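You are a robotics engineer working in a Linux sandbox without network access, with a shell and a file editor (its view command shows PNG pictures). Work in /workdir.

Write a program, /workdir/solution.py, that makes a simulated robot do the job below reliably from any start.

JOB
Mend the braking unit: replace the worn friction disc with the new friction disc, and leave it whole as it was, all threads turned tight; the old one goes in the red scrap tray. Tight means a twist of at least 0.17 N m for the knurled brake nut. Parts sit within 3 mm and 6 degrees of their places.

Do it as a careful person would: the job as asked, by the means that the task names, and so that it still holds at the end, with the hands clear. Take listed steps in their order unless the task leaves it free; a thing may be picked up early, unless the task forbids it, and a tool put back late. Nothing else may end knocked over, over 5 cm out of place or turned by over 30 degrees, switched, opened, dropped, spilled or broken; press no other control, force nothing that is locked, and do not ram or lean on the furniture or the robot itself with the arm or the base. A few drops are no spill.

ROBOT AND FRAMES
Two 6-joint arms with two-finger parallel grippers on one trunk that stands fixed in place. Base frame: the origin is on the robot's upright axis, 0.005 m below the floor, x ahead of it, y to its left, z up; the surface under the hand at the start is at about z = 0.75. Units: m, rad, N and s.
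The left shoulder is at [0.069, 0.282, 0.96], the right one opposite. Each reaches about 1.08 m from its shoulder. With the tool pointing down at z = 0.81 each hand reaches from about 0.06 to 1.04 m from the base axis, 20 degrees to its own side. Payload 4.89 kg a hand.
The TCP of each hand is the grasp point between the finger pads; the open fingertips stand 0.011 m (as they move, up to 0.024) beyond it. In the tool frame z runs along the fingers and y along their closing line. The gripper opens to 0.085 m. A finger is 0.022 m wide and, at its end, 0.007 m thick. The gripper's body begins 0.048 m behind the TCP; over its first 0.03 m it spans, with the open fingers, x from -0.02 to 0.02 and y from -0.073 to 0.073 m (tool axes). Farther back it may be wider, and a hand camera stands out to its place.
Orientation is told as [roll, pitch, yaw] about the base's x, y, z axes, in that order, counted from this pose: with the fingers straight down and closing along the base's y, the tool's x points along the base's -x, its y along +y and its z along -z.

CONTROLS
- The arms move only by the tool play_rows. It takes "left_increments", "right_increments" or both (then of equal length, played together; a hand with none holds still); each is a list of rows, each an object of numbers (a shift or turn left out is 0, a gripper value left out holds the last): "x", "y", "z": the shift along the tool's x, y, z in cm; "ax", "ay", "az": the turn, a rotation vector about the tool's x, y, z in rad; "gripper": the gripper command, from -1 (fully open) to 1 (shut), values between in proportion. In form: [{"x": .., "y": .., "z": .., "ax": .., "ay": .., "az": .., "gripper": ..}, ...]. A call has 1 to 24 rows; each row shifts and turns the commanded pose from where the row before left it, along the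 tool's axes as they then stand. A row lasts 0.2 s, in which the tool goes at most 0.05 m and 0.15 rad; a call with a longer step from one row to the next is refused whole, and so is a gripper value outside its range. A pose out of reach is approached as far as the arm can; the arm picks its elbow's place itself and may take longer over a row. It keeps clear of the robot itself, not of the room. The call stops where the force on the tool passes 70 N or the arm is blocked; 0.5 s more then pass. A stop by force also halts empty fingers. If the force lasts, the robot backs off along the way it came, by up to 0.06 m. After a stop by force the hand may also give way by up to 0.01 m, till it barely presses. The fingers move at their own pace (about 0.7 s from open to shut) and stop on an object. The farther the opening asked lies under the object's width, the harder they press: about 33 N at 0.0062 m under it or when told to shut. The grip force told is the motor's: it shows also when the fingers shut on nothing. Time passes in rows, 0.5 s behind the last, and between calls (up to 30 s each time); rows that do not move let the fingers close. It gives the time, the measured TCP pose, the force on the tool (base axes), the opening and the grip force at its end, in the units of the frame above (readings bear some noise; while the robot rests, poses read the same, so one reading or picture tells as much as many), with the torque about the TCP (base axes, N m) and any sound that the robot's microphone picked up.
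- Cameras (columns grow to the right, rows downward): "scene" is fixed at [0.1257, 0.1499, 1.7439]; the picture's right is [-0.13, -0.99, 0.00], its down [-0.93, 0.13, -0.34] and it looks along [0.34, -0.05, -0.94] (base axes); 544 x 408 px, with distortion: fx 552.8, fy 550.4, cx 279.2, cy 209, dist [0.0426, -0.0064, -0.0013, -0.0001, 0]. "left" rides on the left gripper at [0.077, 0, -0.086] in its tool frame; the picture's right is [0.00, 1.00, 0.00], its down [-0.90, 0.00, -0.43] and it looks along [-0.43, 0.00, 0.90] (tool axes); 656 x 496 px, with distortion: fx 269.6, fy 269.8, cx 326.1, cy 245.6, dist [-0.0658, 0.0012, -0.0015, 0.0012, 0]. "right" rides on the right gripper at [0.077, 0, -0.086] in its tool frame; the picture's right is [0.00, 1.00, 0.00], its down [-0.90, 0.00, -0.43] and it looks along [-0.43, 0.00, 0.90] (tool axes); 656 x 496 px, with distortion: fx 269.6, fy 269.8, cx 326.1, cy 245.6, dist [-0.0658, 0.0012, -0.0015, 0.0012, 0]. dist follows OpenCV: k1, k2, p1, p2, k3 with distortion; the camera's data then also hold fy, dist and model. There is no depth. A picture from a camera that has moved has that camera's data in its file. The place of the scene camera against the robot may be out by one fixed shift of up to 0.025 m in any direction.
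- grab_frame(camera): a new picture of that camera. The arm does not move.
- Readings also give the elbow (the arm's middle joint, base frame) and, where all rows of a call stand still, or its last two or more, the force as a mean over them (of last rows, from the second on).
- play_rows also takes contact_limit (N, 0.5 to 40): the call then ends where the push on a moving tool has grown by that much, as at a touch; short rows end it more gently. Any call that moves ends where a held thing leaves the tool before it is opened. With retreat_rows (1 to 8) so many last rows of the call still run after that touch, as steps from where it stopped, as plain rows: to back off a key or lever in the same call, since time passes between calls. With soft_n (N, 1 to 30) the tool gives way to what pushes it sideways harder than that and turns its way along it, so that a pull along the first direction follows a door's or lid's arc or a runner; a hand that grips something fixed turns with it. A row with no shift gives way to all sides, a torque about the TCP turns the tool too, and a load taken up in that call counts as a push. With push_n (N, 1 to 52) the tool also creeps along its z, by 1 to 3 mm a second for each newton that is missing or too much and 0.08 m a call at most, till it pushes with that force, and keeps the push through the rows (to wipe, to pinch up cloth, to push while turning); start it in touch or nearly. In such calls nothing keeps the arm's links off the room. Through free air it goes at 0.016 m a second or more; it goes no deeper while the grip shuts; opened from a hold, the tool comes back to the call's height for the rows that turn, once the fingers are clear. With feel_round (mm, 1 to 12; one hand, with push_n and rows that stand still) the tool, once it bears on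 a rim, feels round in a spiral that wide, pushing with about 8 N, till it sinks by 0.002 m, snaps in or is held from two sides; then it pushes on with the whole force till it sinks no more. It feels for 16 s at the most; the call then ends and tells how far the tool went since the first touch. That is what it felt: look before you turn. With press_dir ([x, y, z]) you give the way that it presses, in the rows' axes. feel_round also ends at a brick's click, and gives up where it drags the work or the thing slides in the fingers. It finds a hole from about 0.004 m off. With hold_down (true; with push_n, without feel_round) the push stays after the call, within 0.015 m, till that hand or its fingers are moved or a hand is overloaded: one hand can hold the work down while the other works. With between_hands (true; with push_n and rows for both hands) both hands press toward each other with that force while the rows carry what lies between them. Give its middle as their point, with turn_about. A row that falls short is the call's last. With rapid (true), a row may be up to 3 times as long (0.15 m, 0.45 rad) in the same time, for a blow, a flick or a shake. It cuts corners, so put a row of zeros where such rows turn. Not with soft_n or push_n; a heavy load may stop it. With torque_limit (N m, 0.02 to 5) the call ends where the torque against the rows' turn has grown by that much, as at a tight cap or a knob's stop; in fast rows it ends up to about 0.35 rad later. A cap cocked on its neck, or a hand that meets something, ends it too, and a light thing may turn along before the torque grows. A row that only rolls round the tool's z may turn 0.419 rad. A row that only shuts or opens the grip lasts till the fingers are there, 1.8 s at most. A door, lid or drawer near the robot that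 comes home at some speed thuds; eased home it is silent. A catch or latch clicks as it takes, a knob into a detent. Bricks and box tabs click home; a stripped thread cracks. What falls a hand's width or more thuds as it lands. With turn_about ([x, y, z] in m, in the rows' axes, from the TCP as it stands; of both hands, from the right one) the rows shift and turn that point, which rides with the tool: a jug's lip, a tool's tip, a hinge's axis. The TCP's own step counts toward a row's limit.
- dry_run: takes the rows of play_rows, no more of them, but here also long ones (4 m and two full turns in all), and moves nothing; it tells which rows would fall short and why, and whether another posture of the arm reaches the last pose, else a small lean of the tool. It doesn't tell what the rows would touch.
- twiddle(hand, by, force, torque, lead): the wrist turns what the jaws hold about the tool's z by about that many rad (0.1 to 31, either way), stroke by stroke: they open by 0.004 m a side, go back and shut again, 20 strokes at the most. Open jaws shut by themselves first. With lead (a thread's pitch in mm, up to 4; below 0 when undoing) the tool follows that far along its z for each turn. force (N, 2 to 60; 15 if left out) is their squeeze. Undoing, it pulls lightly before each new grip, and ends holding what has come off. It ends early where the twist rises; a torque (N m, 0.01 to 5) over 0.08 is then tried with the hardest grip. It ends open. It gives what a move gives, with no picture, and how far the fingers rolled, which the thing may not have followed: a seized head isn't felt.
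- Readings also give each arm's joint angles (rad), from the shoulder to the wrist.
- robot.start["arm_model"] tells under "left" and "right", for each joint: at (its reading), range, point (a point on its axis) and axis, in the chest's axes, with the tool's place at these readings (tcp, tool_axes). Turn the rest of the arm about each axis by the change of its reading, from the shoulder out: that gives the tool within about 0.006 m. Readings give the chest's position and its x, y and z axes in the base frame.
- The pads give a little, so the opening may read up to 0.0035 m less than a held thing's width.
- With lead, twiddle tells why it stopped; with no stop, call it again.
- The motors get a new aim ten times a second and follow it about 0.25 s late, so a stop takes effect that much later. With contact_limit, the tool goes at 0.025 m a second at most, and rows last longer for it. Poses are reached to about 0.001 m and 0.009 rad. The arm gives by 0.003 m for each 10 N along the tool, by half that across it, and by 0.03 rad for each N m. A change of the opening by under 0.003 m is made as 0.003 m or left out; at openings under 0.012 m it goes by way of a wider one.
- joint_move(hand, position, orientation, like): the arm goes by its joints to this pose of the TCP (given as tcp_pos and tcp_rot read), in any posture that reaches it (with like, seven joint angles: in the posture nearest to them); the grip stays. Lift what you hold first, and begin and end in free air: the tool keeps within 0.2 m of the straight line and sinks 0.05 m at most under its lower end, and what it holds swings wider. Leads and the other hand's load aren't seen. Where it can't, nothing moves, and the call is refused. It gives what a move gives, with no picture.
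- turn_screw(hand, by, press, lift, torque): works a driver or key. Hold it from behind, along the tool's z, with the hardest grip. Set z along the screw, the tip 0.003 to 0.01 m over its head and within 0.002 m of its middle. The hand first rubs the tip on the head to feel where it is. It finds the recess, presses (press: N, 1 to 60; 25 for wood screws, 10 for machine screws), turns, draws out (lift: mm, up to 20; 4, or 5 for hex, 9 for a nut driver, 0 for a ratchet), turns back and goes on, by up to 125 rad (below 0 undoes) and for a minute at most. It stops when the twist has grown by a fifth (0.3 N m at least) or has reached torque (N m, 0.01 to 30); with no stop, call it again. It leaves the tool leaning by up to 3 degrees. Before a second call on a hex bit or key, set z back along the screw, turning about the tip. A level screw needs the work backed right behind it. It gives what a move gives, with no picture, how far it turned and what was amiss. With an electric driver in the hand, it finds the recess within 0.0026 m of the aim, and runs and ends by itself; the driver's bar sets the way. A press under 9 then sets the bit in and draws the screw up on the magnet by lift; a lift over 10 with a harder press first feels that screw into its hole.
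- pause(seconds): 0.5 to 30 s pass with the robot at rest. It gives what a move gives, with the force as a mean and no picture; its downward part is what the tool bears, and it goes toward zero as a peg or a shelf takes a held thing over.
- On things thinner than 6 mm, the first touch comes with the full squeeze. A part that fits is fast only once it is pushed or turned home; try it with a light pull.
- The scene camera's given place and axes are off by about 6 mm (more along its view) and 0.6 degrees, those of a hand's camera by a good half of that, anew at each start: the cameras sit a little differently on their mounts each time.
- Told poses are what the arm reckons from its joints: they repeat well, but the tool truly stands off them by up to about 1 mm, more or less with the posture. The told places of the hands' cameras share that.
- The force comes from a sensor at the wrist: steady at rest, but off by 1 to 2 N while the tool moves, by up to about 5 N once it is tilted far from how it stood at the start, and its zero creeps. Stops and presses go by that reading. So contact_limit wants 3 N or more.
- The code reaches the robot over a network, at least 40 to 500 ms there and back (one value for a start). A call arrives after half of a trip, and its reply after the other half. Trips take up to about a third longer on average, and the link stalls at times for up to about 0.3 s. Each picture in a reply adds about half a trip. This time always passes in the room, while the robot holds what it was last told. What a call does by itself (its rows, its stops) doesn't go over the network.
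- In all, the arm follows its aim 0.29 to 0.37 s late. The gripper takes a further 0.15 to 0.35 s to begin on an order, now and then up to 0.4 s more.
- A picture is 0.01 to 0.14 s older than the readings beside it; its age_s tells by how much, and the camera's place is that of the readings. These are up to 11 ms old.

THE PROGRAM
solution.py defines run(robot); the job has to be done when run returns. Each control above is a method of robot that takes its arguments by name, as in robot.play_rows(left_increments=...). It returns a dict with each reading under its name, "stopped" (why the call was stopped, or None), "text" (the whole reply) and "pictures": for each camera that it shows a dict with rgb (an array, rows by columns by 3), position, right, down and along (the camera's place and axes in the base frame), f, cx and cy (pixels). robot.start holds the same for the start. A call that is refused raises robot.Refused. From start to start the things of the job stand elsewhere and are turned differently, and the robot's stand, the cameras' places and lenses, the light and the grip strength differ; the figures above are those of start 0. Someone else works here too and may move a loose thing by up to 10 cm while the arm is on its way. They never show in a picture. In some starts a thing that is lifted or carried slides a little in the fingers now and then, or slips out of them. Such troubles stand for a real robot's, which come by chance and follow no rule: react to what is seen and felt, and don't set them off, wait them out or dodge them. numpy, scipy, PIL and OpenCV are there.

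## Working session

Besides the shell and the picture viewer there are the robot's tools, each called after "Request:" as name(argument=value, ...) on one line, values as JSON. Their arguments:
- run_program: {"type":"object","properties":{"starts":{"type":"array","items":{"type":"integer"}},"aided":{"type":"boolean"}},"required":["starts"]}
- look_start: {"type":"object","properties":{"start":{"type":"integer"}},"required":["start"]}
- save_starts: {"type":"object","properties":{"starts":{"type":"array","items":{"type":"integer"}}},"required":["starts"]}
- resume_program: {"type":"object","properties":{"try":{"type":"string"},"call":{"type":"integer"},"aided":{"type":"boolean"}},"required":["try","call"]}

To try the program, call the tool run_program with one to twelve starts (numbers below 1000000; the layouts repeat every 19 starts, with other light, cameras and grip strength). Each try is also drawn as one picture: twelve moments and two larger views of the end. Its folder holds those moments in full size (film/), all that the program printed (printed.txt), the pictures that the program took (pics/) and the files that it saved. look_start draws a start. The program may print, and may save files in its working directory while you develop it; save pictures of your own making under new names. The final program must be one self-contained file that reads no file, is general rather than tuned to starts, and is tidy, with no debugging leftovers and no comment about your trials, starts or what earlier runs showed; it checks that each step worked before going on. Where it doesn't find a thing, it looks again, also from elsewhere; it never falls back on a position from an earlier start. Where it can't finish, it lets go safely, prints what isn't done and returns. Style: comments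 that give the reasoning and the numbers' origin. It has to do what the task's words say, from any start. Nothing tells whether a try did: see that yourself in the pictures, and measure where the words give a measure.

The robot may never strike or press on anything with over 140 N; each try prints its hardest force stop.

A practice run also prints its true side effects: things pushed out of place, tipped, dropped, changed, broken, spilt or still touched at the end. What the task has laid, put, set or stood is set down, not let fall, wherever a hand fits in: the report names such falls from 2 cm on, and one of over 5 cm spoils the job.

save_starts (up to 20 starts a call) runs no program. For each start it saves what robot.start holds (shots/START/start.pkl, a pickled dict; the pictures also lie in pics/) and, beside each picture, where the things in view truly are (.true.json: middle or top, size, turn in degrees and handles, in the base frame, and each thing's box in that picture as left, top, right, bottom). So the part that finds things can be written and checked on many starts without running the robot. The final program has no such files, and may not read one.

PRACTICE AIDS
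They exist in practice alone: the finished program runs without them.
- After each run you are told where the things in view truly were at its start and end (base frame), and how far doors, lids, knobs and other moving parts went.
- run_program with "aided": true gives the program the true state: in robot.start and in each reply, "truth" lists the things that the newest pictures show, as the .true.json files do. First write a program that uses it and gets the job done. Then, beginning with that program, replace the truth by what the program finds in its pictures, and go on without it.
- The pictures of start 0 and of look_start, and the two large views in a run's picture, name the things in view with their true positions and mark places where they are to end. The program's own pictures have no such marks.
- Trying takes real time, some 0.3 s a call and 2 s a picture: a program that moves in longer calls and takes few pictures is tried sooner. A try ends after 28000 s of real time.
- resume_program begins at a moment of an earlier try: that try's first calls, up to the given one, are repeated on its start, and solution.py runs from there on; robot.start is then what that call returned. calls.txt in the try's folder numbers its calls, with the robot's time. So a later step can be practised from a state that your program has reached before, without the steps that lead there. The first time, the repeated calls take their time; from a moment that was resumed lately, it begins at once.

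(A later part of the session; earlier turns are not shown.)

```bash
cd /workdir && cat dev/p6_job.py; cat dev/debug.py; cat dev/drops.py dev/nocov.py
```

```text
# ---------------------------------------------------------------------------------------- the job

TIGHT = 0.17                # N m, from the task
TWIST_WANTED = 0.21         # over that by three times the torque reading's noise
STROKE = 2 * WRIST_SWING
STROKE_RISE = STROKE / (2 * np.pi) * PITCH
COVER_PROUD = 0.0012        # the cover stops so far short of its seat till it is pressed
TRIES = 8


class Job(Handler):
    """The steps of the job.  Each begins by looking, so that it can be taken again after a mishap."""

    def __init__(self, robot):
        super().__init__(robot)
        self.idle_arm = Arm(robot, "right")

    # ---- the threads

    def turning_height(self):
        """The TCP's height at which the fingertips sweep 3 mm over the plate's collar."""
        return self.table + PLATE_SEAT + PLATE.height + 0.003 + fingertip(NUT_WIDTH)

    def straddle(self, nut, wrist):
        """Bring the open fingers down beside a nut on its stud."""
        arm = self.arm
        grasp = arm.facing((*self.seat(nut)[:2, 3], self.turning_height()), wrist)
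        arm.play(arm.jaw_rows(NUT_WIDTH + 0.011) + arm.roll_rows(wrist - arm.wrist))
        self.travel(raised(grasp, 0.02))
        if arm.feel(grasp[:3, 3] - arm.aim[:3, 3], 8):
            raise Mishap(f"the fingers met something beside {nut.name}")

    def leave_studs(self):
        """Rise from a stud, gently at first, and unwind the wrist."""
        arm = self.arm
        arm.move(raised(arm.aim, 0.004 if arm.load else 0.02), 0.02)
        arm.move(self.at_height(arm.aim, self.travel_height()), 0.02)
        arm.play(arm.roll_rows(-arm.wrist))

    def regrip(self, wrist):
        """Open by 5 mm a side, swing the wrist back to this angle and shut again."""
        arm = self.arm
        swing = arm.roll_rows(wrist - arm.wrist, self.turning_height() - arm.aim[2, 3])
        arm.play(arm.jaw_rows(NUT_WIDTH + 0.01) + swing + arm.jaw_rows(0))

    def turn_nut(self, nut, angle, step=0.4, **options):
        """Turn the gripped nut, following its thread; True if the twist ended the stroke."""
        arm = self.arm
        if abs(arm.gap - NUT_WIDTH) > 0.003:
            raise Mishap(f"the jaws have lost {nut.name}")
        return arm.play(arm.roll_rows(angle, angle / (2 * np.pi) * PITCH, step), rapid=step > 0.15, **options)

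    def unscrew(self, nut, rise):
        """Undo a nut in strokes of the wrist till a light pull lifts it off the stud."""
        arm = self.arm
        self.straddle(nut, -WRIST_SWING)
        arm.jaws(0)
        self.fitted.discard(nut)
        nut.handled = True
        while rise < THREAD + 3 * STROKE_RISE:
            self.turn_nut(nut, STROKE)
            rise += STROKE_RISE
            if rise > THREAD:
                before, nut.frame = arm.aim, raised(self.seat(nut), min(rise, THREAD + STROKE_RISE))
                if not arm.feel(0.006 * UP, 6, fine=0.006):
                    arm.load, arm.grip = nut, pose((nut.frame[2, 3] - before[2, 3]) * UP)
                    return
                arm.move(before)
            self.regrip(-WRIST_SWING)
        raise Mishap(f"{nut.name} has not come off")

    def start_thread(self, nut):
        """Set the held nut on its stud and turn it under a light push till it cannot be lifted."""
        arm = self.arm
        clear = STUD_TOP - NUT_SEAT + 0.004
        self.travel(arm.within_reach(arm.facing((*self.seat(nut)[:2, 3], self.travel_height()), arm.wrist)))
        for _ in range(3):
            arm.play(arm.roll_rows(WRIST_SWING - arm.wrist))
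            self.lower_on(nut, THREAD, clear, yaw_of(nut.frame) - yaw_of(self.unit))
            arm.move(raised(arm.aim, -0.0012))      # the arm's give makes that a push of 4 N
            self.turn_nut(nut, -STROKE, torque_limit=0.12)
            arm.move(raised(arm.aim, 0.0012))
            before = arm.aim
            if arm.feel(0.005 * UP, 5, fine=0.005):
                arm.load = None
                arm.move(before)
                return
        raise Mishap(f"the thread of {nut.name} does not catch")

    def run_down(self, nut, rise):
        """Spin a started nut down: fast while there is thread to spare, then slowly to its stop."""
        while rise > -0.002:
            self.regrip(WRIST_SWING)
            if self.turn_nut(nut, -STROKE, 0.4 if rise > 1.5 * STROKE_RISE else 0.14, torque_limit=0.1):
                if rise > 0.0025:
                    raise Mishap(f"{nut.name} jams on its thread")
                return
            rise -= STROKE_RISE
        raise Mishap(f"{nut.name} does not come to a stop")

    def tighten(self, nut):
        """Turn on in small steps till the wrist, at rest, bears the twist wanted; give that twist.

        The twist grows by about 0.6 N m a radian, so a step adds 0.03 N m.  The second highest
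        reading counts, so that one noisy reading cannot pass a loose nut.
        """
        arm = self.arm
        readings = [0.0, 0.0]
        for _ in range(3):
            arm.play(arm.jaw_rows(NUT_WIDTH + 0.01) + arm.roll_rows(max(-1.0 - arm.wrist, 0)) + [{"x": 0.0}] * 4)
            zero = arm.twist
            arm.jaws(0)
            for _ in range(14):
                self.turn_nut(nut, -0.05, 0.1)
                readings = sorted(readings + [arm.twist - zero])
                if readings[-2] >= TWIST_WANTED:
                    return readings[-2]
        return readings[-2]

    # ---- taking apart

    def clear_the_way(self):
        """Draw the right hand back in front of its shoulder: the left needs its room at the tray."""
        self.idle_arm.move(upright(self.idle_arm.base + (0.34, -0.12, 0.22), yaw_of(self.idle_arm.aim)))

    def take_off(self, part, lift, goal=None):
        """Take a part out of its seat, or from wherever a mishap has left it."""
        if self.is_seated(part, self.locate_unit()) or part in self.fitted:
            self.fitted.add(part)
            part.frame = self.seat(part)
        else:
            self.locate(part)
        if goal is not None:        # it will come there turned as the arm turns on the way
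            swing = yaw_of(self.arm.facing(goal)) - yaw_of(self.arm.facing(part.frame[:3, 3]))
            goal = upright(goal, yaw_of(part.frame) + swing)
        self.pick(part, lift, goal)

    def remove(self, part, top):
        """Lift a part over things that reach up to `top`, and park it."""
        self.look_for_room(part)
        self.take_off(part, top + 0.008 - part.seat[2])
        self.park()
        if tilt_of(part.frame) > 0.3:       # left on its side, it could roll away
            self.fetch(part, 0.012)
            self.park()

    def find_nuts(self):
        """The cover looks the same both ways round; the nuts tell which way the unit stands."""
        view = self.locate_unit()
        turned = [self.unit @ upright((0, 0, 0), turn) for turn in (0, np.pi)]
        scores = [np.mean([match(NUT.shape, unit @ pose(nut.seat), [view], reach=2.0) for nut in self.nuts])
                  for unit in turned]
        if max(scores) < SEEN:
            raise Mishap("the three nuts are not to be seen")
        if scores[1] > scores[0]:
            self.unit, self.cover.frame = turned[1], self.cover.frame @ upright((0, 0, 0), np.pi)

    def remove_nut(self, nut):
        self.look_for_room(nut)
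        rise = self.nut_rise(nut, self.locate_unit())
        if rise is None and nut not in self.fitted:
            self.locate(nut)
            self.pick(nut, 0.012)
        else:
            self.unscrew(nut, 0 if nut in self.fitted else rise)
            self.leave_studs()
        self.park()

    def tray_spot(self):
        return np.array([*self.tray.frame[:2, 3], self.table + TRAY_FLOOR])

    def scrap_worn_disc(self):
        arm, tray = self.arm, self.tray
        self.locate(tray)
        self.take_off(self.worn, 0.04, self.tray_spot())
        if MOST_LEAN < tilt_of(arm.grip) < np.pi - MOST_LEAN:
            raise Mishap("the worn disc cannot be laid flat with this grip")
        hand = self.placing([self.tray_spot()])
        self.travel(self.at_height(hand, self.travel_height(hand)))
        self.follow(tray, [arm.look()])
        self.set_down([self.tray_spot()])

        self.locate(self.worn)
        x, y, z = apply(relative(tray.frame, self.worn.frame), WORN_DISC.middle)
        if max(abs(x), abs(y)) > 0.04 or z > 0.02 or match(TRAY.shape, tray.frame, self.close_views, reach=4.0) < SEEN:
            raise Mishap("the worn disc is not in the tray")

    # ---- putting together

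    def install(self, part, top, rest=0.0):
        """Put a part into its seat, over things that reach up to `top`."""
        arm, clear = self.arm, top + 0.005 - part.seat[2]
        view = self.locate_unit()
        if flat_distance(part.frame, self.unit) > 0.05 or not self.is_seated(part, view):
            self.fetch(part, *((0.012, None) if part is self.new else (clear, self.seat(part))))
            # Cover and plate go back turned as they were; the new disc fits in six turns.
            turns = np.arange(6) * part.kind.period if part is self.new else [0.0]
            hands = [self.hand_for(raised(self.seat(part), clear) @ upright((0, 0, 0), turn)) for turn in turns]
            efforts = [abs(arm.posture(hand).wrist) + 10 * (not arm.reaches(hand)) for hand in hands]
            self.lower_on(part, rest, clear, turns[np.argmin(efforts)])
            self.let_go()
            arm.jaws(LOOKING_GAP)
            if not self.is_seated(part, self.look_from((*self.unit[:2, 3], self.travel_height()))):
                raise Mishap(f"{part.name} does not sit right")
        self.fitted.add(part)

    def install_nut(self, nut):
        arm = self.arm
        rise = self.nut_rise(nut, self.locate_unit())
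        if rise is None:
            self.fetch(nut, 0.012)
        elif rise > 0.0015:         # left loose or jammed on the stud by an earlier go
            self.unscrew(nut, rise)
        if arm.load:
            self.start_thread(nut)
            rise = THREAD - STROKE_RISE
        else:
            self.straddle(nut, WRIST_SWING)
        self.run_down(nut, rise)
        twist = self.tighten(nut)
        arm.jaws(NUT_WIDTH + 0.011)
        self.leave_studs()
        rise = self.nut_rise(nut, self.locate_unit())
        if rise is None or rise > 0.0015 or twist < TIGHT + 0.015:
            raise Mishap(f"{nut.name} is not down and tight ({twist:.2f} N m)")
        self.fitted.add(nut)
        print(f"{nut.name} is down and holds {twist:.2f} N m")

    def press_cover(self):
        """Press the cover till it snaps home.  Push fits take 45 N at most; a step adds under 10 N."""
        arm = self.arm
        self.locate_unit()
        self.touch_knob()
        start, zero = arm.aim, arm.push
        for _ in range(10):
            arm.move(raised(arm.aim, -0.003))
            if "snap" in arm.text or arm.push - zero > 46:
                break
        home, push = "snap" in arm.text or self.height_over_knob() < COVER_PROUD / 3, arm.push - zero
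        arm.move(raised(start, 0.016), 0.01)
        if not home:
            raise Mishap("the cover does not go home")
        print(f"the cover is home, pressed with {push:.0f} N")

    # ---- the whole

    def withdraw(self):
        self.arm.move(self.at_height(self.arm.aim, self.table + SURVEY_HEIGHT))

    def rise(self):
        """Feel the way up to the travel height; False if something holds the hand back."""
        arm = self.arm
        shift = self.at_height(arm.aim, self.travel_height(arm.aim))[:3, 3] - arm.aim[:3, 3]
        return shift[2] < 0.002 or not arm.feel(shift, 15)

    def free_hand(self):
        """After a mishap: set down what is still held, and rise clear with open jaws."""
        arm = self.arm
        if arm.load and self.rise():
            self.park()
        arm.jaws(min(arm.gap + 0.012, FULL_GAP))
        self.rise()

    def unload(self):
        """Where no free spot is to be had: lower the load into the tray, which keeps it from rolling off."""
        if self.arm.load:
            self.look_from((*self.tray.frame[:2, 3], self.travel_height()))
            self.arm.feel((self.table - self.arm.aim[2, 3]) * UP, 5)
            self.let_go()

    def attempt(self, title, action):
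        """Take a step, again and again if need be; True once it has worked."""
        for count in range(TRIES):
            try:
                if count:
                    self.free_hand()
                action()
                return True
            except (Mishap, self.robot.Refused) as mishap:
                print(f"{title}: {mishap}")
        return False

    def steps(self):
        nut_top = NUT_SEAT + NUT.height
        return [("clear the way", self.clear_the_way),
                ("find the unit", self.calibrate),
                ("find the leaflet", self.find_leaflet),
                ("find the new disc", partial(self.locate, self.new)),
                ("find the scrap tray", partial(self.locate, self.tray)),
                ("take the cover off", partial(self.remove, self.cover, nut_top)),
                ("find the nuts", self.find_nuts),
                *[(f"undo {nut.name}", partial(self.remove_nut, nut)) for nut in self.nuts],
                ("take the pressure plate off", partial(self.remove, self.plate, STUD_TOP)),
                ("put the worn disc in the scrap tray", self.scrap_worn_disc),
                ("fit the new disc", partial(self.install, self.new, STUD_TOP)),
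                ("fit the pressure plate", partial(self.install, self.plate, STUD_TOP)),
                *[(f"fit and tighten {nut.name}", partial(self.install_nut, nut)) for nut in self.nuts],
                ("fit the cover", partial(self.install, self.cover, nut_top, COVER_PROUD)),
                ("press the cover home", self.press_cover),
                ("take the hand away", self.withdraw)]

    def run(self):
        steps = self.steps()
        while steps and self.attempt(*steps[0]):
            steps.pop(0)
        if steps:
            print("Not done: " + "; ".join(title for title, _ in steps))
            if not self.attempt("let go", self.free_hand):
                self.attempt("let go", self.unload)
            self.attempt("take the hand away", self.withdraw)
        else:
            print("Done: the new disc is in, the nuts are tight, the cover is on, the worn disc is in the tray.")


def run(robot):
    Job(robot).run()


# ======== development wrapper (not part of the final program)
import pickle as _pk, time as _tm, functools as _ft, builtins as _bi, traceback as _tb
np.set_printoptions(precision=4, suppress=True, linewidth=200)
_D = dict(n=0, truth=[], clock=0, t0=_tm.time(), job=None, hook=None, last=None)
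_log = open('log.txt', 'w')
def _L(*a): _bi.print(f"[{_D['clock']:.0f}]", *a, file=_log, flush=True)
def print(*a): _bi.print(f"[{_D['clock']:.0f} v{_D['n']}]", *a); _L('PRINT', *a)
def _f(fr): return None if fr is None else f"{fr[:3,3]} y{np.degrees(yaw_of(fr)):.1f} t{np.degrees(tilt_of(fr)):.1f}"
_NAMES = {id(COVER): 'red brake cover', id(NUT): 'knurled brake nut', id(PLATE): 'pressure plate', id(NEW_DISC): 'new friction disc', id(WORN_DISC): 'worn friction disc', id(TRAY): 'red scrap tray'}
def _err(kind, fr):
    if fr is None: return ''
    name = _NAMES.get(id(kind), 'braking unit'); h = 0.09 if name == 'braking unit' else 0.025 if kind is TRAY else kind.height
    c = apply(fr, (0, 0, h / 2)); ts = [t for t in _D['truth'] or [] if t['name'] == name and 'centre' in t]
    if not ts: return ''
    t = min(ts, key=lambda t: np.linalg.norm(c - t['centre'])); per = np.pi if kind is None else kind.period or 1e-6
    return f"ERR {np.round((c - t['centre']) * 1000, 1)} yaw {np.degrees(wrap(yaw_of(fr) - np.radians(t['yaw']), per)):.1f} truetilt {t['tilt']}"
class _Rob:
    def __init__(s, r): s.r = r; s.start = r.start; s.Refused = r.Refused
    def grab_frame(s, camera):
        d = s.r.grab_frame(camera=camera); _D['truth'] = d.get('truth'); _D['pic'] = d['pictures'][camera]; return d
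    def __getattr__(s, n):
        def raw(**k):
            d = getattr(s.r, n)(**k); _D['clock'] = d['clock']; _D['last'] = d
            ex = [l[:150] for l in d['text'].split('\n') if not l.startswith(('left_', 'right_', 'chest', 'clock', 'left joints', 'right joints'))]
            _L('   .', n, {a: (len(b) if isinstance(b, list) else b) for a, b in k.items()}, d['left_tcp_pos'], d['left_tcp_rot'], 'F', d['left_ft_force'], 'Tz', d['left_torque'][2], 'gap', d['left_finger_gap'], d['left_grasp_force'], 'q6', d['left_joint angles'][-1], ex or '')
            j = _D['job']
            if j and j.arm.load and d.get('truth'):
                h = pose(d['left_tcp_pos'], Rotation.from_euler('xyz', d['left_tcp_rot']).as_rotvec()); old = _D['truth']; _D['truth'] = d['truth']
                _L('   . held', _err(j.arm.load.kind, h @ j.arm.grip)); _D['truth'] = old
            return d
        return (lambda **k: _D['hook'](raw, k)) if _D['hook'] else raw
def _wrap(cls, name, after):
    f = getattr(cls, name)
    def g(self, *a, **k):
        r = f(self, *a, **k); after(self, r, *a); return r
    setattr(cls, name, g)
def _look(arm, v):
    _D['n'] += 1; j = _D['job']; pic = dict(_D['pic']); pic['rgb'] = cv2.imencode('.png', np.asarray(pic['rgb'], np.uint8))[1]
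    _pk.dump(dict(pic=pic, camera=v.camera, hand=v.hand, gap=v.gap, load=arm.load and (_NAMES[id(arm.load.kind)], arm.grip), truth=_D['truth'], clock=_D['clock'], unit=j.unit, leaflet=j.leaflet, table=j.table,
                  fitted=[p.name for p in j.fitted], frames={p.name: p.frame for p in j.parts}), open(f"v{_D['n']:03d}.pkl", 'wb'))
    _L(f"  view v{_D['n']:03d}", [x.name for x in _tb.extract_stack() if x.name not in ('g', 'look', '_look', 'look_from', '<genexpr>', '<listcomp>')][-2:])
def _q(kind, fr, views, **k): return [round(match(kind.shape, fr, [v], **k), 2) for v in views]
_wrap(Arm, 'look', _look)
_wrap(Job, 'calibrate', lambda j, r: _L('calibrated', j.arm.correction[:3, 3], turn_of(j.arm.correction), 'table', round(j.table, 4), _err(COVER, j.cover.frame)))
_wrap(Job, 'find_leaflet', lambda j, r: _L('leaflet', _f(j.leaflet), [(np.round(relative(upright(np.array(t['centre']) - 0.1325 * UP, np.radians(t['yaw'])), j.leaflet)[:3, 3] - (-0.022, -0.051, 0.077), 3)) for t in _D['truth'] or [] if t['name'] == 'brake leaflet' and j.leaflet is not None]))
_wrap(Job, 'past_leaflet', lambda j, r, a, b, h: r > h and _L('DETOUR', round(r - h, 3), a[:3, 3], b[:3, 3], j.arm.load and j.arm.load.name))
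_wrap(Job, 'inspect', lambda j, r, p, g: _L('inspect', p.name, r, *((_f(p.frame), _q(p.kind, p.frame, j.close_views), _err(p.kind, p.frame)) if r else ())))
_wrap(Job, 'search', lambda j, r, p, vs, *a: _L('search', p.name, [(_f(x), _q(p.kind, x, vs), _err(p.kind, x)) for x in r]))
_wrap(Job, 'sight_unit', lambda j, r, v: _L('unit', r, _f(j.unit), 'q', _q(j.unit_kind(), j.unit, [v]), _err(None, j.unit)))
_wrap(Job, 'check_grip', lambda j, r, v: _L('grip', j.arm.load.name, 'slid', r, _f(j.arm.grip), 'q', _q(j.arm.load.kind, v.hand @ j.arm.grip, [v], held=True), _err(j.arm.load.kind, v.hand @ j.arm.grip)))
_wrap(Job, 'plan_grasp', lambda j, r, p, *a: _L('grasp', p.name, _f(r[0]), r[1], 'hand', _f(p.frame @ r[0]), 'room', round(j.clearance(p.frame @ r[0], r[1] + OPENING, p), 4)))
_wrap(Job, 'placing', lambda j, r, s: _L('placing', j.arm.load.name, len(s), 'hand', _f(r), 'part', _f(r @ j.arm.grip)))
_wrap(Job, 'nut_rise', lambda j, r, n, v: _L('rise', n.name, r and round(r * 1000, 2), _q(NUT, raised(j.seat(n), r or 0), [v], reach=2.0)))
_wrap(Job, 'is_seated', lambda j, r, p, v: _L('seated', p.name, r, _q(p.kind, j.seat(p), [v], reach=1.5), _err(p.kind, j.seat(p))))
_wrap(Job, 'attempt', lambda j, r, t, *a: _L('=== done' if r else '=== FAILED', t, 'real', round(_tm.time() - _D['t0'])))
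def run(robot):
    j = _D['job'] = Job(_Rob(robot)); j.run()

# ======== practice harness: lets go of parts on the way, to exercise the recovery
_H = dict(rng=None, key=None, left=None, done=set())
_P = {'the cover': 0.0, 'the pressure plate': 0.5, 'the worn disc': 0.6, 'the new disc': 0.6, 'nut': 0.25}
_NEAR = {('the cover', True): 2, ('the pressure plate', True): 1, ('the pressure plate', False): 1, ('the worn disc', False): 1, ('the new disc', True): 1}
_RANGE = {'the cover': (0.02, 0.11), 'the pressure plate': (0.02, 0.1), 'the worn disc': (0.01, 0.09), 'the new disc': (0.01, 0.09)}
def _true(kind):
    return [(np.round(t['centre'], 3).tolist(), t['tilt']) for t in _D['last'].get('truth') or [] if t['name'] == _NAMES[id(kind)] and 'centre' in t]
def _hook(raw, k):
    j = _D['job']; part = j and j.arm.load; rows = k.get('left_increments')
    if _H['rng'] is None and j: _H['rng'] = np.random.default_rng(int(np.asarray(j.robot.start['pictures']['scene']['rgb']).sum()) + _SEED)
    if not part or not rows or len(k) > 1: return raw(**k)
    key = part.name, j.worn.handled and part is not j.worn
    _H.setdefault('n', {})
    if _H['n'].get(key, 0) < _NEAR.get(key, 0) and tilt_of(j.arm.grip) < 0.3 and j.holds_squarely():
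        h = j.arm.hand.copy(); want = _H['rng'].uniform(*_RANGE[part.name]); d0 = flat_distance(h, j.unit)
        for i, r in enumerate(rows):
            h = h @ pose(np.array([r.get(a, 0) for a in 'xyz']) / 100 * TO_TOOL, np.array([r.get(a, 0) for a in ('ax', 'ay', 'az')]) * TO_TOOL)
            if (flat_distance(h, j.unit) - want) * (d0 - want) < 0:
                _H['n'][key] = _H['n'].get(key, 0) + 1
                return _drop(raw, j, key, rows, i)
    if key in _NEAR: return raw(**k)
    if key not in _H['done']:
        _H['done'].add(key); _H['key'] = key
        _H['left'] = _H['rng'].uniform(0, 0.32) if _H['rng'].random() < _P.get(part.name, _P['nut']) else None
    if _H['left'] is None or _H['key'] != key: return raw(**k)
    for i, r in enumerate(rows):
        _H['left'] -= np.linalg.norm([r.get(a, 0) for a in 'xyz']) / 100
        if _H['left'] < 0: break
    else: return raw(**k)
    _H['left'] = None
    return _drop(raw, j, key, rows, i)
def _drop(raw, j, key, rows, i):
    i = max(i - 1, 0)
    rows = [dict(r) for r in rows[:i + 4]]; rows[i].update(Arm.jaw_rows(j.arm.gap + 0.008)[0])
    raw(left_increments=rows); d = dict(raw(left_increments=Arm.jaw_rows(0) + [{'x': 0.0}] * 2))
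    print('HARNESS drop', key, 'hand from unit', np.round(np.array(d['left_tcp_pos']) - j.unit[:3, 3], 3))
    d['stopped'] = 'the held thing left the tool'; d['text'] += '\nthe held thing left the tool'
    return d
_SEED = 0
_D['hook'] = _hook

del _NEAR[('the cover', True)]; _SEED = 2
```

```bash
cd /workdir && cat dev/p1b_kinds.py; cat tmp/t14.py; cat tmp/sub.py; cat tmp/lg.sh; tail -50 solution.py; ls runs | tail -30
```

```text
def ramp(values, low, high):
    return np.clip((values - low) / (high - low), 0, 1)


def shares(colours):
    """Red, green and blue as shares of their sum, which light and shade leave alone."""
    return colours / (colours.sum(-1, keepdims=True) + 15)


# How likely a colour is to be a thing's.  The limits are wide, since the colours shift from start
# to start; colours only propose and veto, and outlines decide.

def red(colours):
    r, g, b = np.moveaxis(shares(colours), -1, 0)
    return ramp(r - np.maximum(g, b), 0.06, 0.14) * ramp(g - b, 0.16, 0.1)


def golden(colours):
    r, g, b = np.moveaxis(shares(colours), -1, 0)
    return ramp(np.minimum(r, g) - b, 0.01, 0.07)


def grey(colours):
    r, g, b = np.moveaxis(shares(colours), -1, 0)
    return ramp(r - b, 0.14, 0.08)


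# A line along which the jaws can take a part: across its axis, or off that through a wall.
Grip = namedtuple("Grip", "width height slope offset", defaults=(0, 0))


class Kind:
    """What a thing looks like, and how it can be held.

    rounds, marks: outlines that do not, and that do, show its turn; period: the turn after which
    it looks the same; colour, radius, middle: colour, size and height of its bulk; grips: the
    best first; rests: the tilts at which it stays put; hollows: what is cut out of its solids.
    """

    def __init__(self, rounds, marks, solids, period, colour, radius, middle, grips=(), rests=(0,), hollows=()):
        self.rounds = Shape(rounds, solids) if rounds else None
        self.shape = Shape(rounds + marks, solids)
        self.height = max(solid[4] for solid in solids)
        self.period, self.colour, self.radius, self.middle = period, colour, radius, middle * UP
        self.grips, self.rests, self.hollows = grips, rests, hollows

    def gaps(self, points, frame):
        """How far points lie from the material of such a thing in this pose."""
        return np.maximum(distances(points, self.shape.solids, frame), -distances(points, self.hollows, frame))

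    def extent(self, frame):
        """The heights of the lowest and the highest point of such a thing in this pose."""
        heights = [apply(frame, (x, y, z))[2] + side * radius * np.sin(tilt_of(frame))
                   for x, y, radius, *ends in self.shape.solids for z in ends[:2] for side in (-1, 1)]
        return min(heights), max(heights)


STUDS = on_circle(0.037, 3)
HEXAGON = on_circle(0.0083, 6)      # the shaft's corners point at the studs

# Heights over the table at which each part's foot sits in the unit.
COVER_SEAT, DISC_SEAT, PLATE_SEAT, NUT_SEAT = 0.043, 0.066, 0.075, 0.081
STUD_TOP = 0.090
NUT_WIDTH = 0.020
THREAD, PITCH = 0.006, 0.001        # a nut runs six turns, and then stands on the stud's point
TRAY_FLOOR = 0.004
STANDS, LIES, HEADSTAND = 0.0, np.pi / 2, np.pi
ON_KNOB = 2.68          # upside down, the cover rests on its knob and its shoulder

COVER_TOP = [ring(0.0523, 0.0705, REDDER, count=72),
             *[polygon(rectangle(0.025, 0.0045, y), 0.0722, GREENER) for y in (-0.03, 0.03)]]
COVER = Kind([COVER_TOP[0], flank(0.0525, 0, 0.07, REDDER, 12), ring(0.0523, 0.0005, REDDER, facing=-1),
              flank(0.0133, 0.073, 0.091, DARKER, 14), ring(0.0128, 0.072, DARKER, count=24, facing=-1)],
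             COVER_TOP[1:],
             [(0, 0, 0.0523, 0.0005, 0.0705), (0, 0, 0.0128, 0.07, 0.092)],
             np.pi, red, 0.0525, 0.05, [Grip(0.026, 0.0825), Grip(0.0025, 0.005, offset=0.0512)],
             (STANDS, LIES, ON_KNOB), [(0, 0, 0.05, -1, 0.068)])
NUT = Kind([ring(0.0097, 0.0254, count=32), ring(0.0032, 0.026, DARKER, count=20),
            flank(0.0096, 0.014, 0.026, YELLOWER), ring(0.0096, 0.0145, count=20, facing=-1),
            flank(0.0065, 0, 0.014, YELLOWER, 7), ring(0.0064, 0, count=24, facing=-1),
            ring(0.0032, 0, DARKER, count=20, facing=-1)], [],
           [(0, 0, 0.0065, 0, 0.015), (0, 0, 0.0096, 0.0145, 0.0254), (0, 0, 0.003, 0.02, 0.026)],
           None, golden, 0.011, 0.015, [Grip(NUT_WIDTH, 0.02), Grip(0.026, 0.013, LIES), Grip(0.013, 0.004)],
           (STANDS, LIES, HEADSTAND))
PLATE = Kind([ring(0.0429, 0.006), ring(0.0154, 0.018, count=36), ring(0.0206, 0.018, count=24),
              ring(0.021, 0.006, count=24, facing=-1), ring(0.0429, 0, facing=-1), ring(0.0154, 0, facing=-1)],
             [ring(0.0036, z, at=stud, count=12, facing=way) for stud in STUDS for z, way in ((0.006, 1), (0, -1))],
             [(0, 0, 0.043, 0, 0.006), (0, 0, 0.0206, 0.006, 0.018)],
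             2 * np.pi / 3, grey, 0.043, 0.006, [Grip(0.042, 0.012), Grip(0.031, 0.003, offset=0.0275)],
             (STANDS, HEADSTAND), [(0, 0, 0.0154, -1, 1)])
TRAY = Kind([], [polygon(rectangle(0.07, 0.06), 0.025, REDDER, 0.006)], [(0, 0, 0, 0, 0.025, (0.07, 0.06))],
            np.pi, red, 0.068, 0.02, hollows=[(0, 0, 0, TRAY_FLOOR, 1, (0.067, 0.057))])

# The leaflet leans on a stand.  Its frame lies in its face, in the middle one of three red pictures.
LEAFLET_SLOPE, PICTURE_HEIGHT = 0.98, 0.076
LEAFLET = Kind([], [polygon(np.add(rectangle(0.21, 0.158), (0.022, 0.073)), 0, REDDER, 0.01)],
               [(0.022, 0.073, 0, -0.16, 0, (0.21, 0.158))], 2 * np.pi, red, 0.037, 0)


def disc_kind(colour, lining, hub):
    return Kind([ring(0.0289, 0.009, lining), ring(0.0289, 0.0005, lining, facing=-1),
                 ring(0.0141, 0.02, hub, count=36), flank(0.014, 0.009, 0.02, hub),
                 ring(0.0141, 0, hub, count=36, facing=-1), ring(0.0077, 0, count=24, facing=-1)],
                [polygon(HEXAGON, 0.02, DARKER, 0.0014)],
                [(0, 0, 0.029, 0.0005, 0.009), (0, 0, 0.014, 0.009, 0.02)],
                np.pi / 3, colour, 0.029, 0.008, [Grip(0.028, 0.0145), Grip(0.058, 0.0045)],
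                (STANDS, LIES, HEADSTAND))


NEW_DISC = disc_kind(golden, YELLOWER, BLUER)
WORN_DISC = disc_kind(grey, ANY, ANY)


# What is fixed to the unit, for the hand to keep off: base, flange, body, armature, shaft, studs.
UNIT_SOLIDS = [(0, 0, 0.005, 0, 0.016, (0.07, 0.06)), (0, 0, 0.02, 0, COVER_SEAT, (0.035, 0.035)),
               (0, 0, 0.0486, 0, 0.06), (0, 0, 0.0425, 0, DISC_SEAT), (0, 0, 0.008, 0, 0.086),
               *[(*stud, 0.0045, 0, STUD_TOP) for stud in STUDS]]


def unit_kind(disc, plate, nuts):
    """The open unit, with or without disc and plate, and with nuts on the studs listed."""
    flange = [(x * np.cos(a) - y * np.sin(a), x * np.sin(a) + y * np.cos(a))
              for a in np.arange(4) * np.pi / 2 for x, y in ((0.0552, -0.041), (0.0552, 0.041))]
    rounds = [ring(0.0486, 0.0593, YELLOWER)]
    marks = [polygon(flange, 0.0415, DARKER, 0.009)]
    marks += [ring(0.0038, 0.0158, DARKER, bolt, 12) for bolt in rectangle(0.0657, 0.0557)]
    solids = [(0, 0, 0.055, 0.012, 0.041), (0, 0, 0.0486, 0.041, 0.0593), (0, 0, 0.0425, 0.06, 0.066)]
    if plate:
        rounds += [ring(0.043, NUT_SEAT), ring(0.0155, PLATE_SEAT + PLATE.height, DARKER)]
        solids += [(0, 0, 0.043, PLATE_SEAT, NUT_SEAT), (0, 0, 0.021, NUT_SEAT, 0.086)]
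    else:
        rounds += [ring(0.0425, DISC_SEAT, BLUER)]
        solids += [(*stud, 0.0045, DISC_SEAT, STUD_TOP) for stud in STUDS]
    if disc:
        marks += [polygon(HEXAGON, DISC_SEAT + NEW_DISC.height, DARKER, 0.0014)]
    else:
        marks += [ring(0.0032, 0.0844, count=24)]   # the bright end of the shaft
    for stud in STUDS[sorted(nuts)]:
        marks += [ring(0.0033, NUT_SEAT + NUT.height, DARKER, stud, 24)]
        solids += [(*stud, 0.01, NUT_SEAT, NUT_SEAT + NUT.height)]
    return Kind(rounds, marks, solids, np.pi, grey, 0.043, NUT_SEAT if plate else DISC_SEAT)

__name__='x'
exec(open('/workdir/tmp/t7.py').read())
import re
def job_at(run,n):
    v=load(run,n); j,_=mk(0); j.unit,j.table=v.d['unit'],v.d['table']
    for p in j.parts: p.frame=v.d['frames'][p.name]
    j.fitted={p for p in j.parts if p.name in v.d['fitted']}
    return j,v
def sub(path, old, new, count=1):
    path='/workdir/dev/'+path+'.py'
    s=open(path).read(); assert old in s, (path, old); open(path,'w').write(s.replace(old,new,count))
#!/bin/bash
# lg.sh run t0 t1
awk -F'[][]' -v a=$2 -v b=$3 '$2>=a && $2<=b' /workdir/runs/$1/log.txt | grep -v '\. held' | sed -e "s/play_rows {'left_increments': /rows{/" -e 's/   \. //' -e 's/the commanded pose.*//' -e 's/(left hand)//' | cut -c1-${4:-230}
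                action()
                return True
            except (Mishap, self.robot.Refused) as mishap:
                print(f"{title}: {mishap}")
        return False

    def steps(self):
        nut_top = NUT_SEAT + NUT.height
        return [("clear the way", self.clear_the_way),
                ("find the unit", self.calibrate),
                ("find the leaflet", self.find_leaflet),
                ("find the new disc", partial(self.locate, self.new)),
                ("find the scrap tray", partial(self.locate, self.tray)),
                ("take the cover off", partial(self.remove, self.cover, nut_top)),
                ("find the nuts", self.find_nuts),
                *[(f"undo {nut.name}", partial(self.remove_nut, nut)) for nut in self.nuts],
                ("take the pressure plate off", partial(self.remove, self.plate, STUD_TOP)),
                ("put the worn disc in the scrap tray", self.scrap_worn_disc),
                ("fit the new disc", partial(self.install, self.new, STUD_TOP)),
                ("fit the pressure plate", partial(self.install, self.plate, STUD_TOP)),
                *[(f"fit and tighten {nut.name}", partial(self.install_nut, nut)) for nut in self.nuts],
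                ("fit the cover", partial(self.install, self.cover, nut_top, COVER_PROUD)),
                ("press the cover home", self.press_cover),
                ("take the hand away", self.withdraw)]

    def run(self):
        steps = self.steps()
        while steps and self.attempt(*steps[0]):
            steps.pop(0)
        if steps:
            print("Not done: " + "; ".join(title for title, _ in steps))
            if not self.attempt("let go", self.free_hand):
                self.attempt("let go", self.unload)
            self.attempt("take the hand away", self.withdraw)
        else:
            print("Done: the new disc is in, the nuts are tight, the cover is on, the worn disc is in the tray.")


def run(robot):
    Job(robot).run()

def run(robot):
    j = Job(robot); j.clear_the_way(); arm = j.arm
    arm.move(arm.facing((0.6, 0.2, 1.0)), settle=True)
    def dry(*poses):
        aim = arm.aim; rows = [arm.row_to(p) for p in poses]; arm.aim = aim
        return robot.dry_run(left_increments=rows)
    for hs in ([arm.facing((x, 0.45, 1.07)) for x in np.arange(0.4, 0.2, -0.02)], [arm.facing((0.6, 0.2, 0.9))],
               [arm.facing((x, 0.38, 0.78)) @ pose(turn=(0, -0.9, 0)) for x in np.arange(0.7, 0.3, -0.02)]):
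        d = dry(*hs); print({k: v for k, v in d.items() if k != 'pictures'})
018_start68
018_start69
018_start70
018_start71
018_start72
019_start57
019_start58
019_start59
019_start61
019_start62
019_start64
019_start65
019_start66
019_start68
019_start71
019_start72
019_start75
020_start56
020_start58
020_start60
020_start61
020_start63
020_start65
020_start67
020_start69
020_start70
020_start71
020_start73
020_start74
021_start58
```

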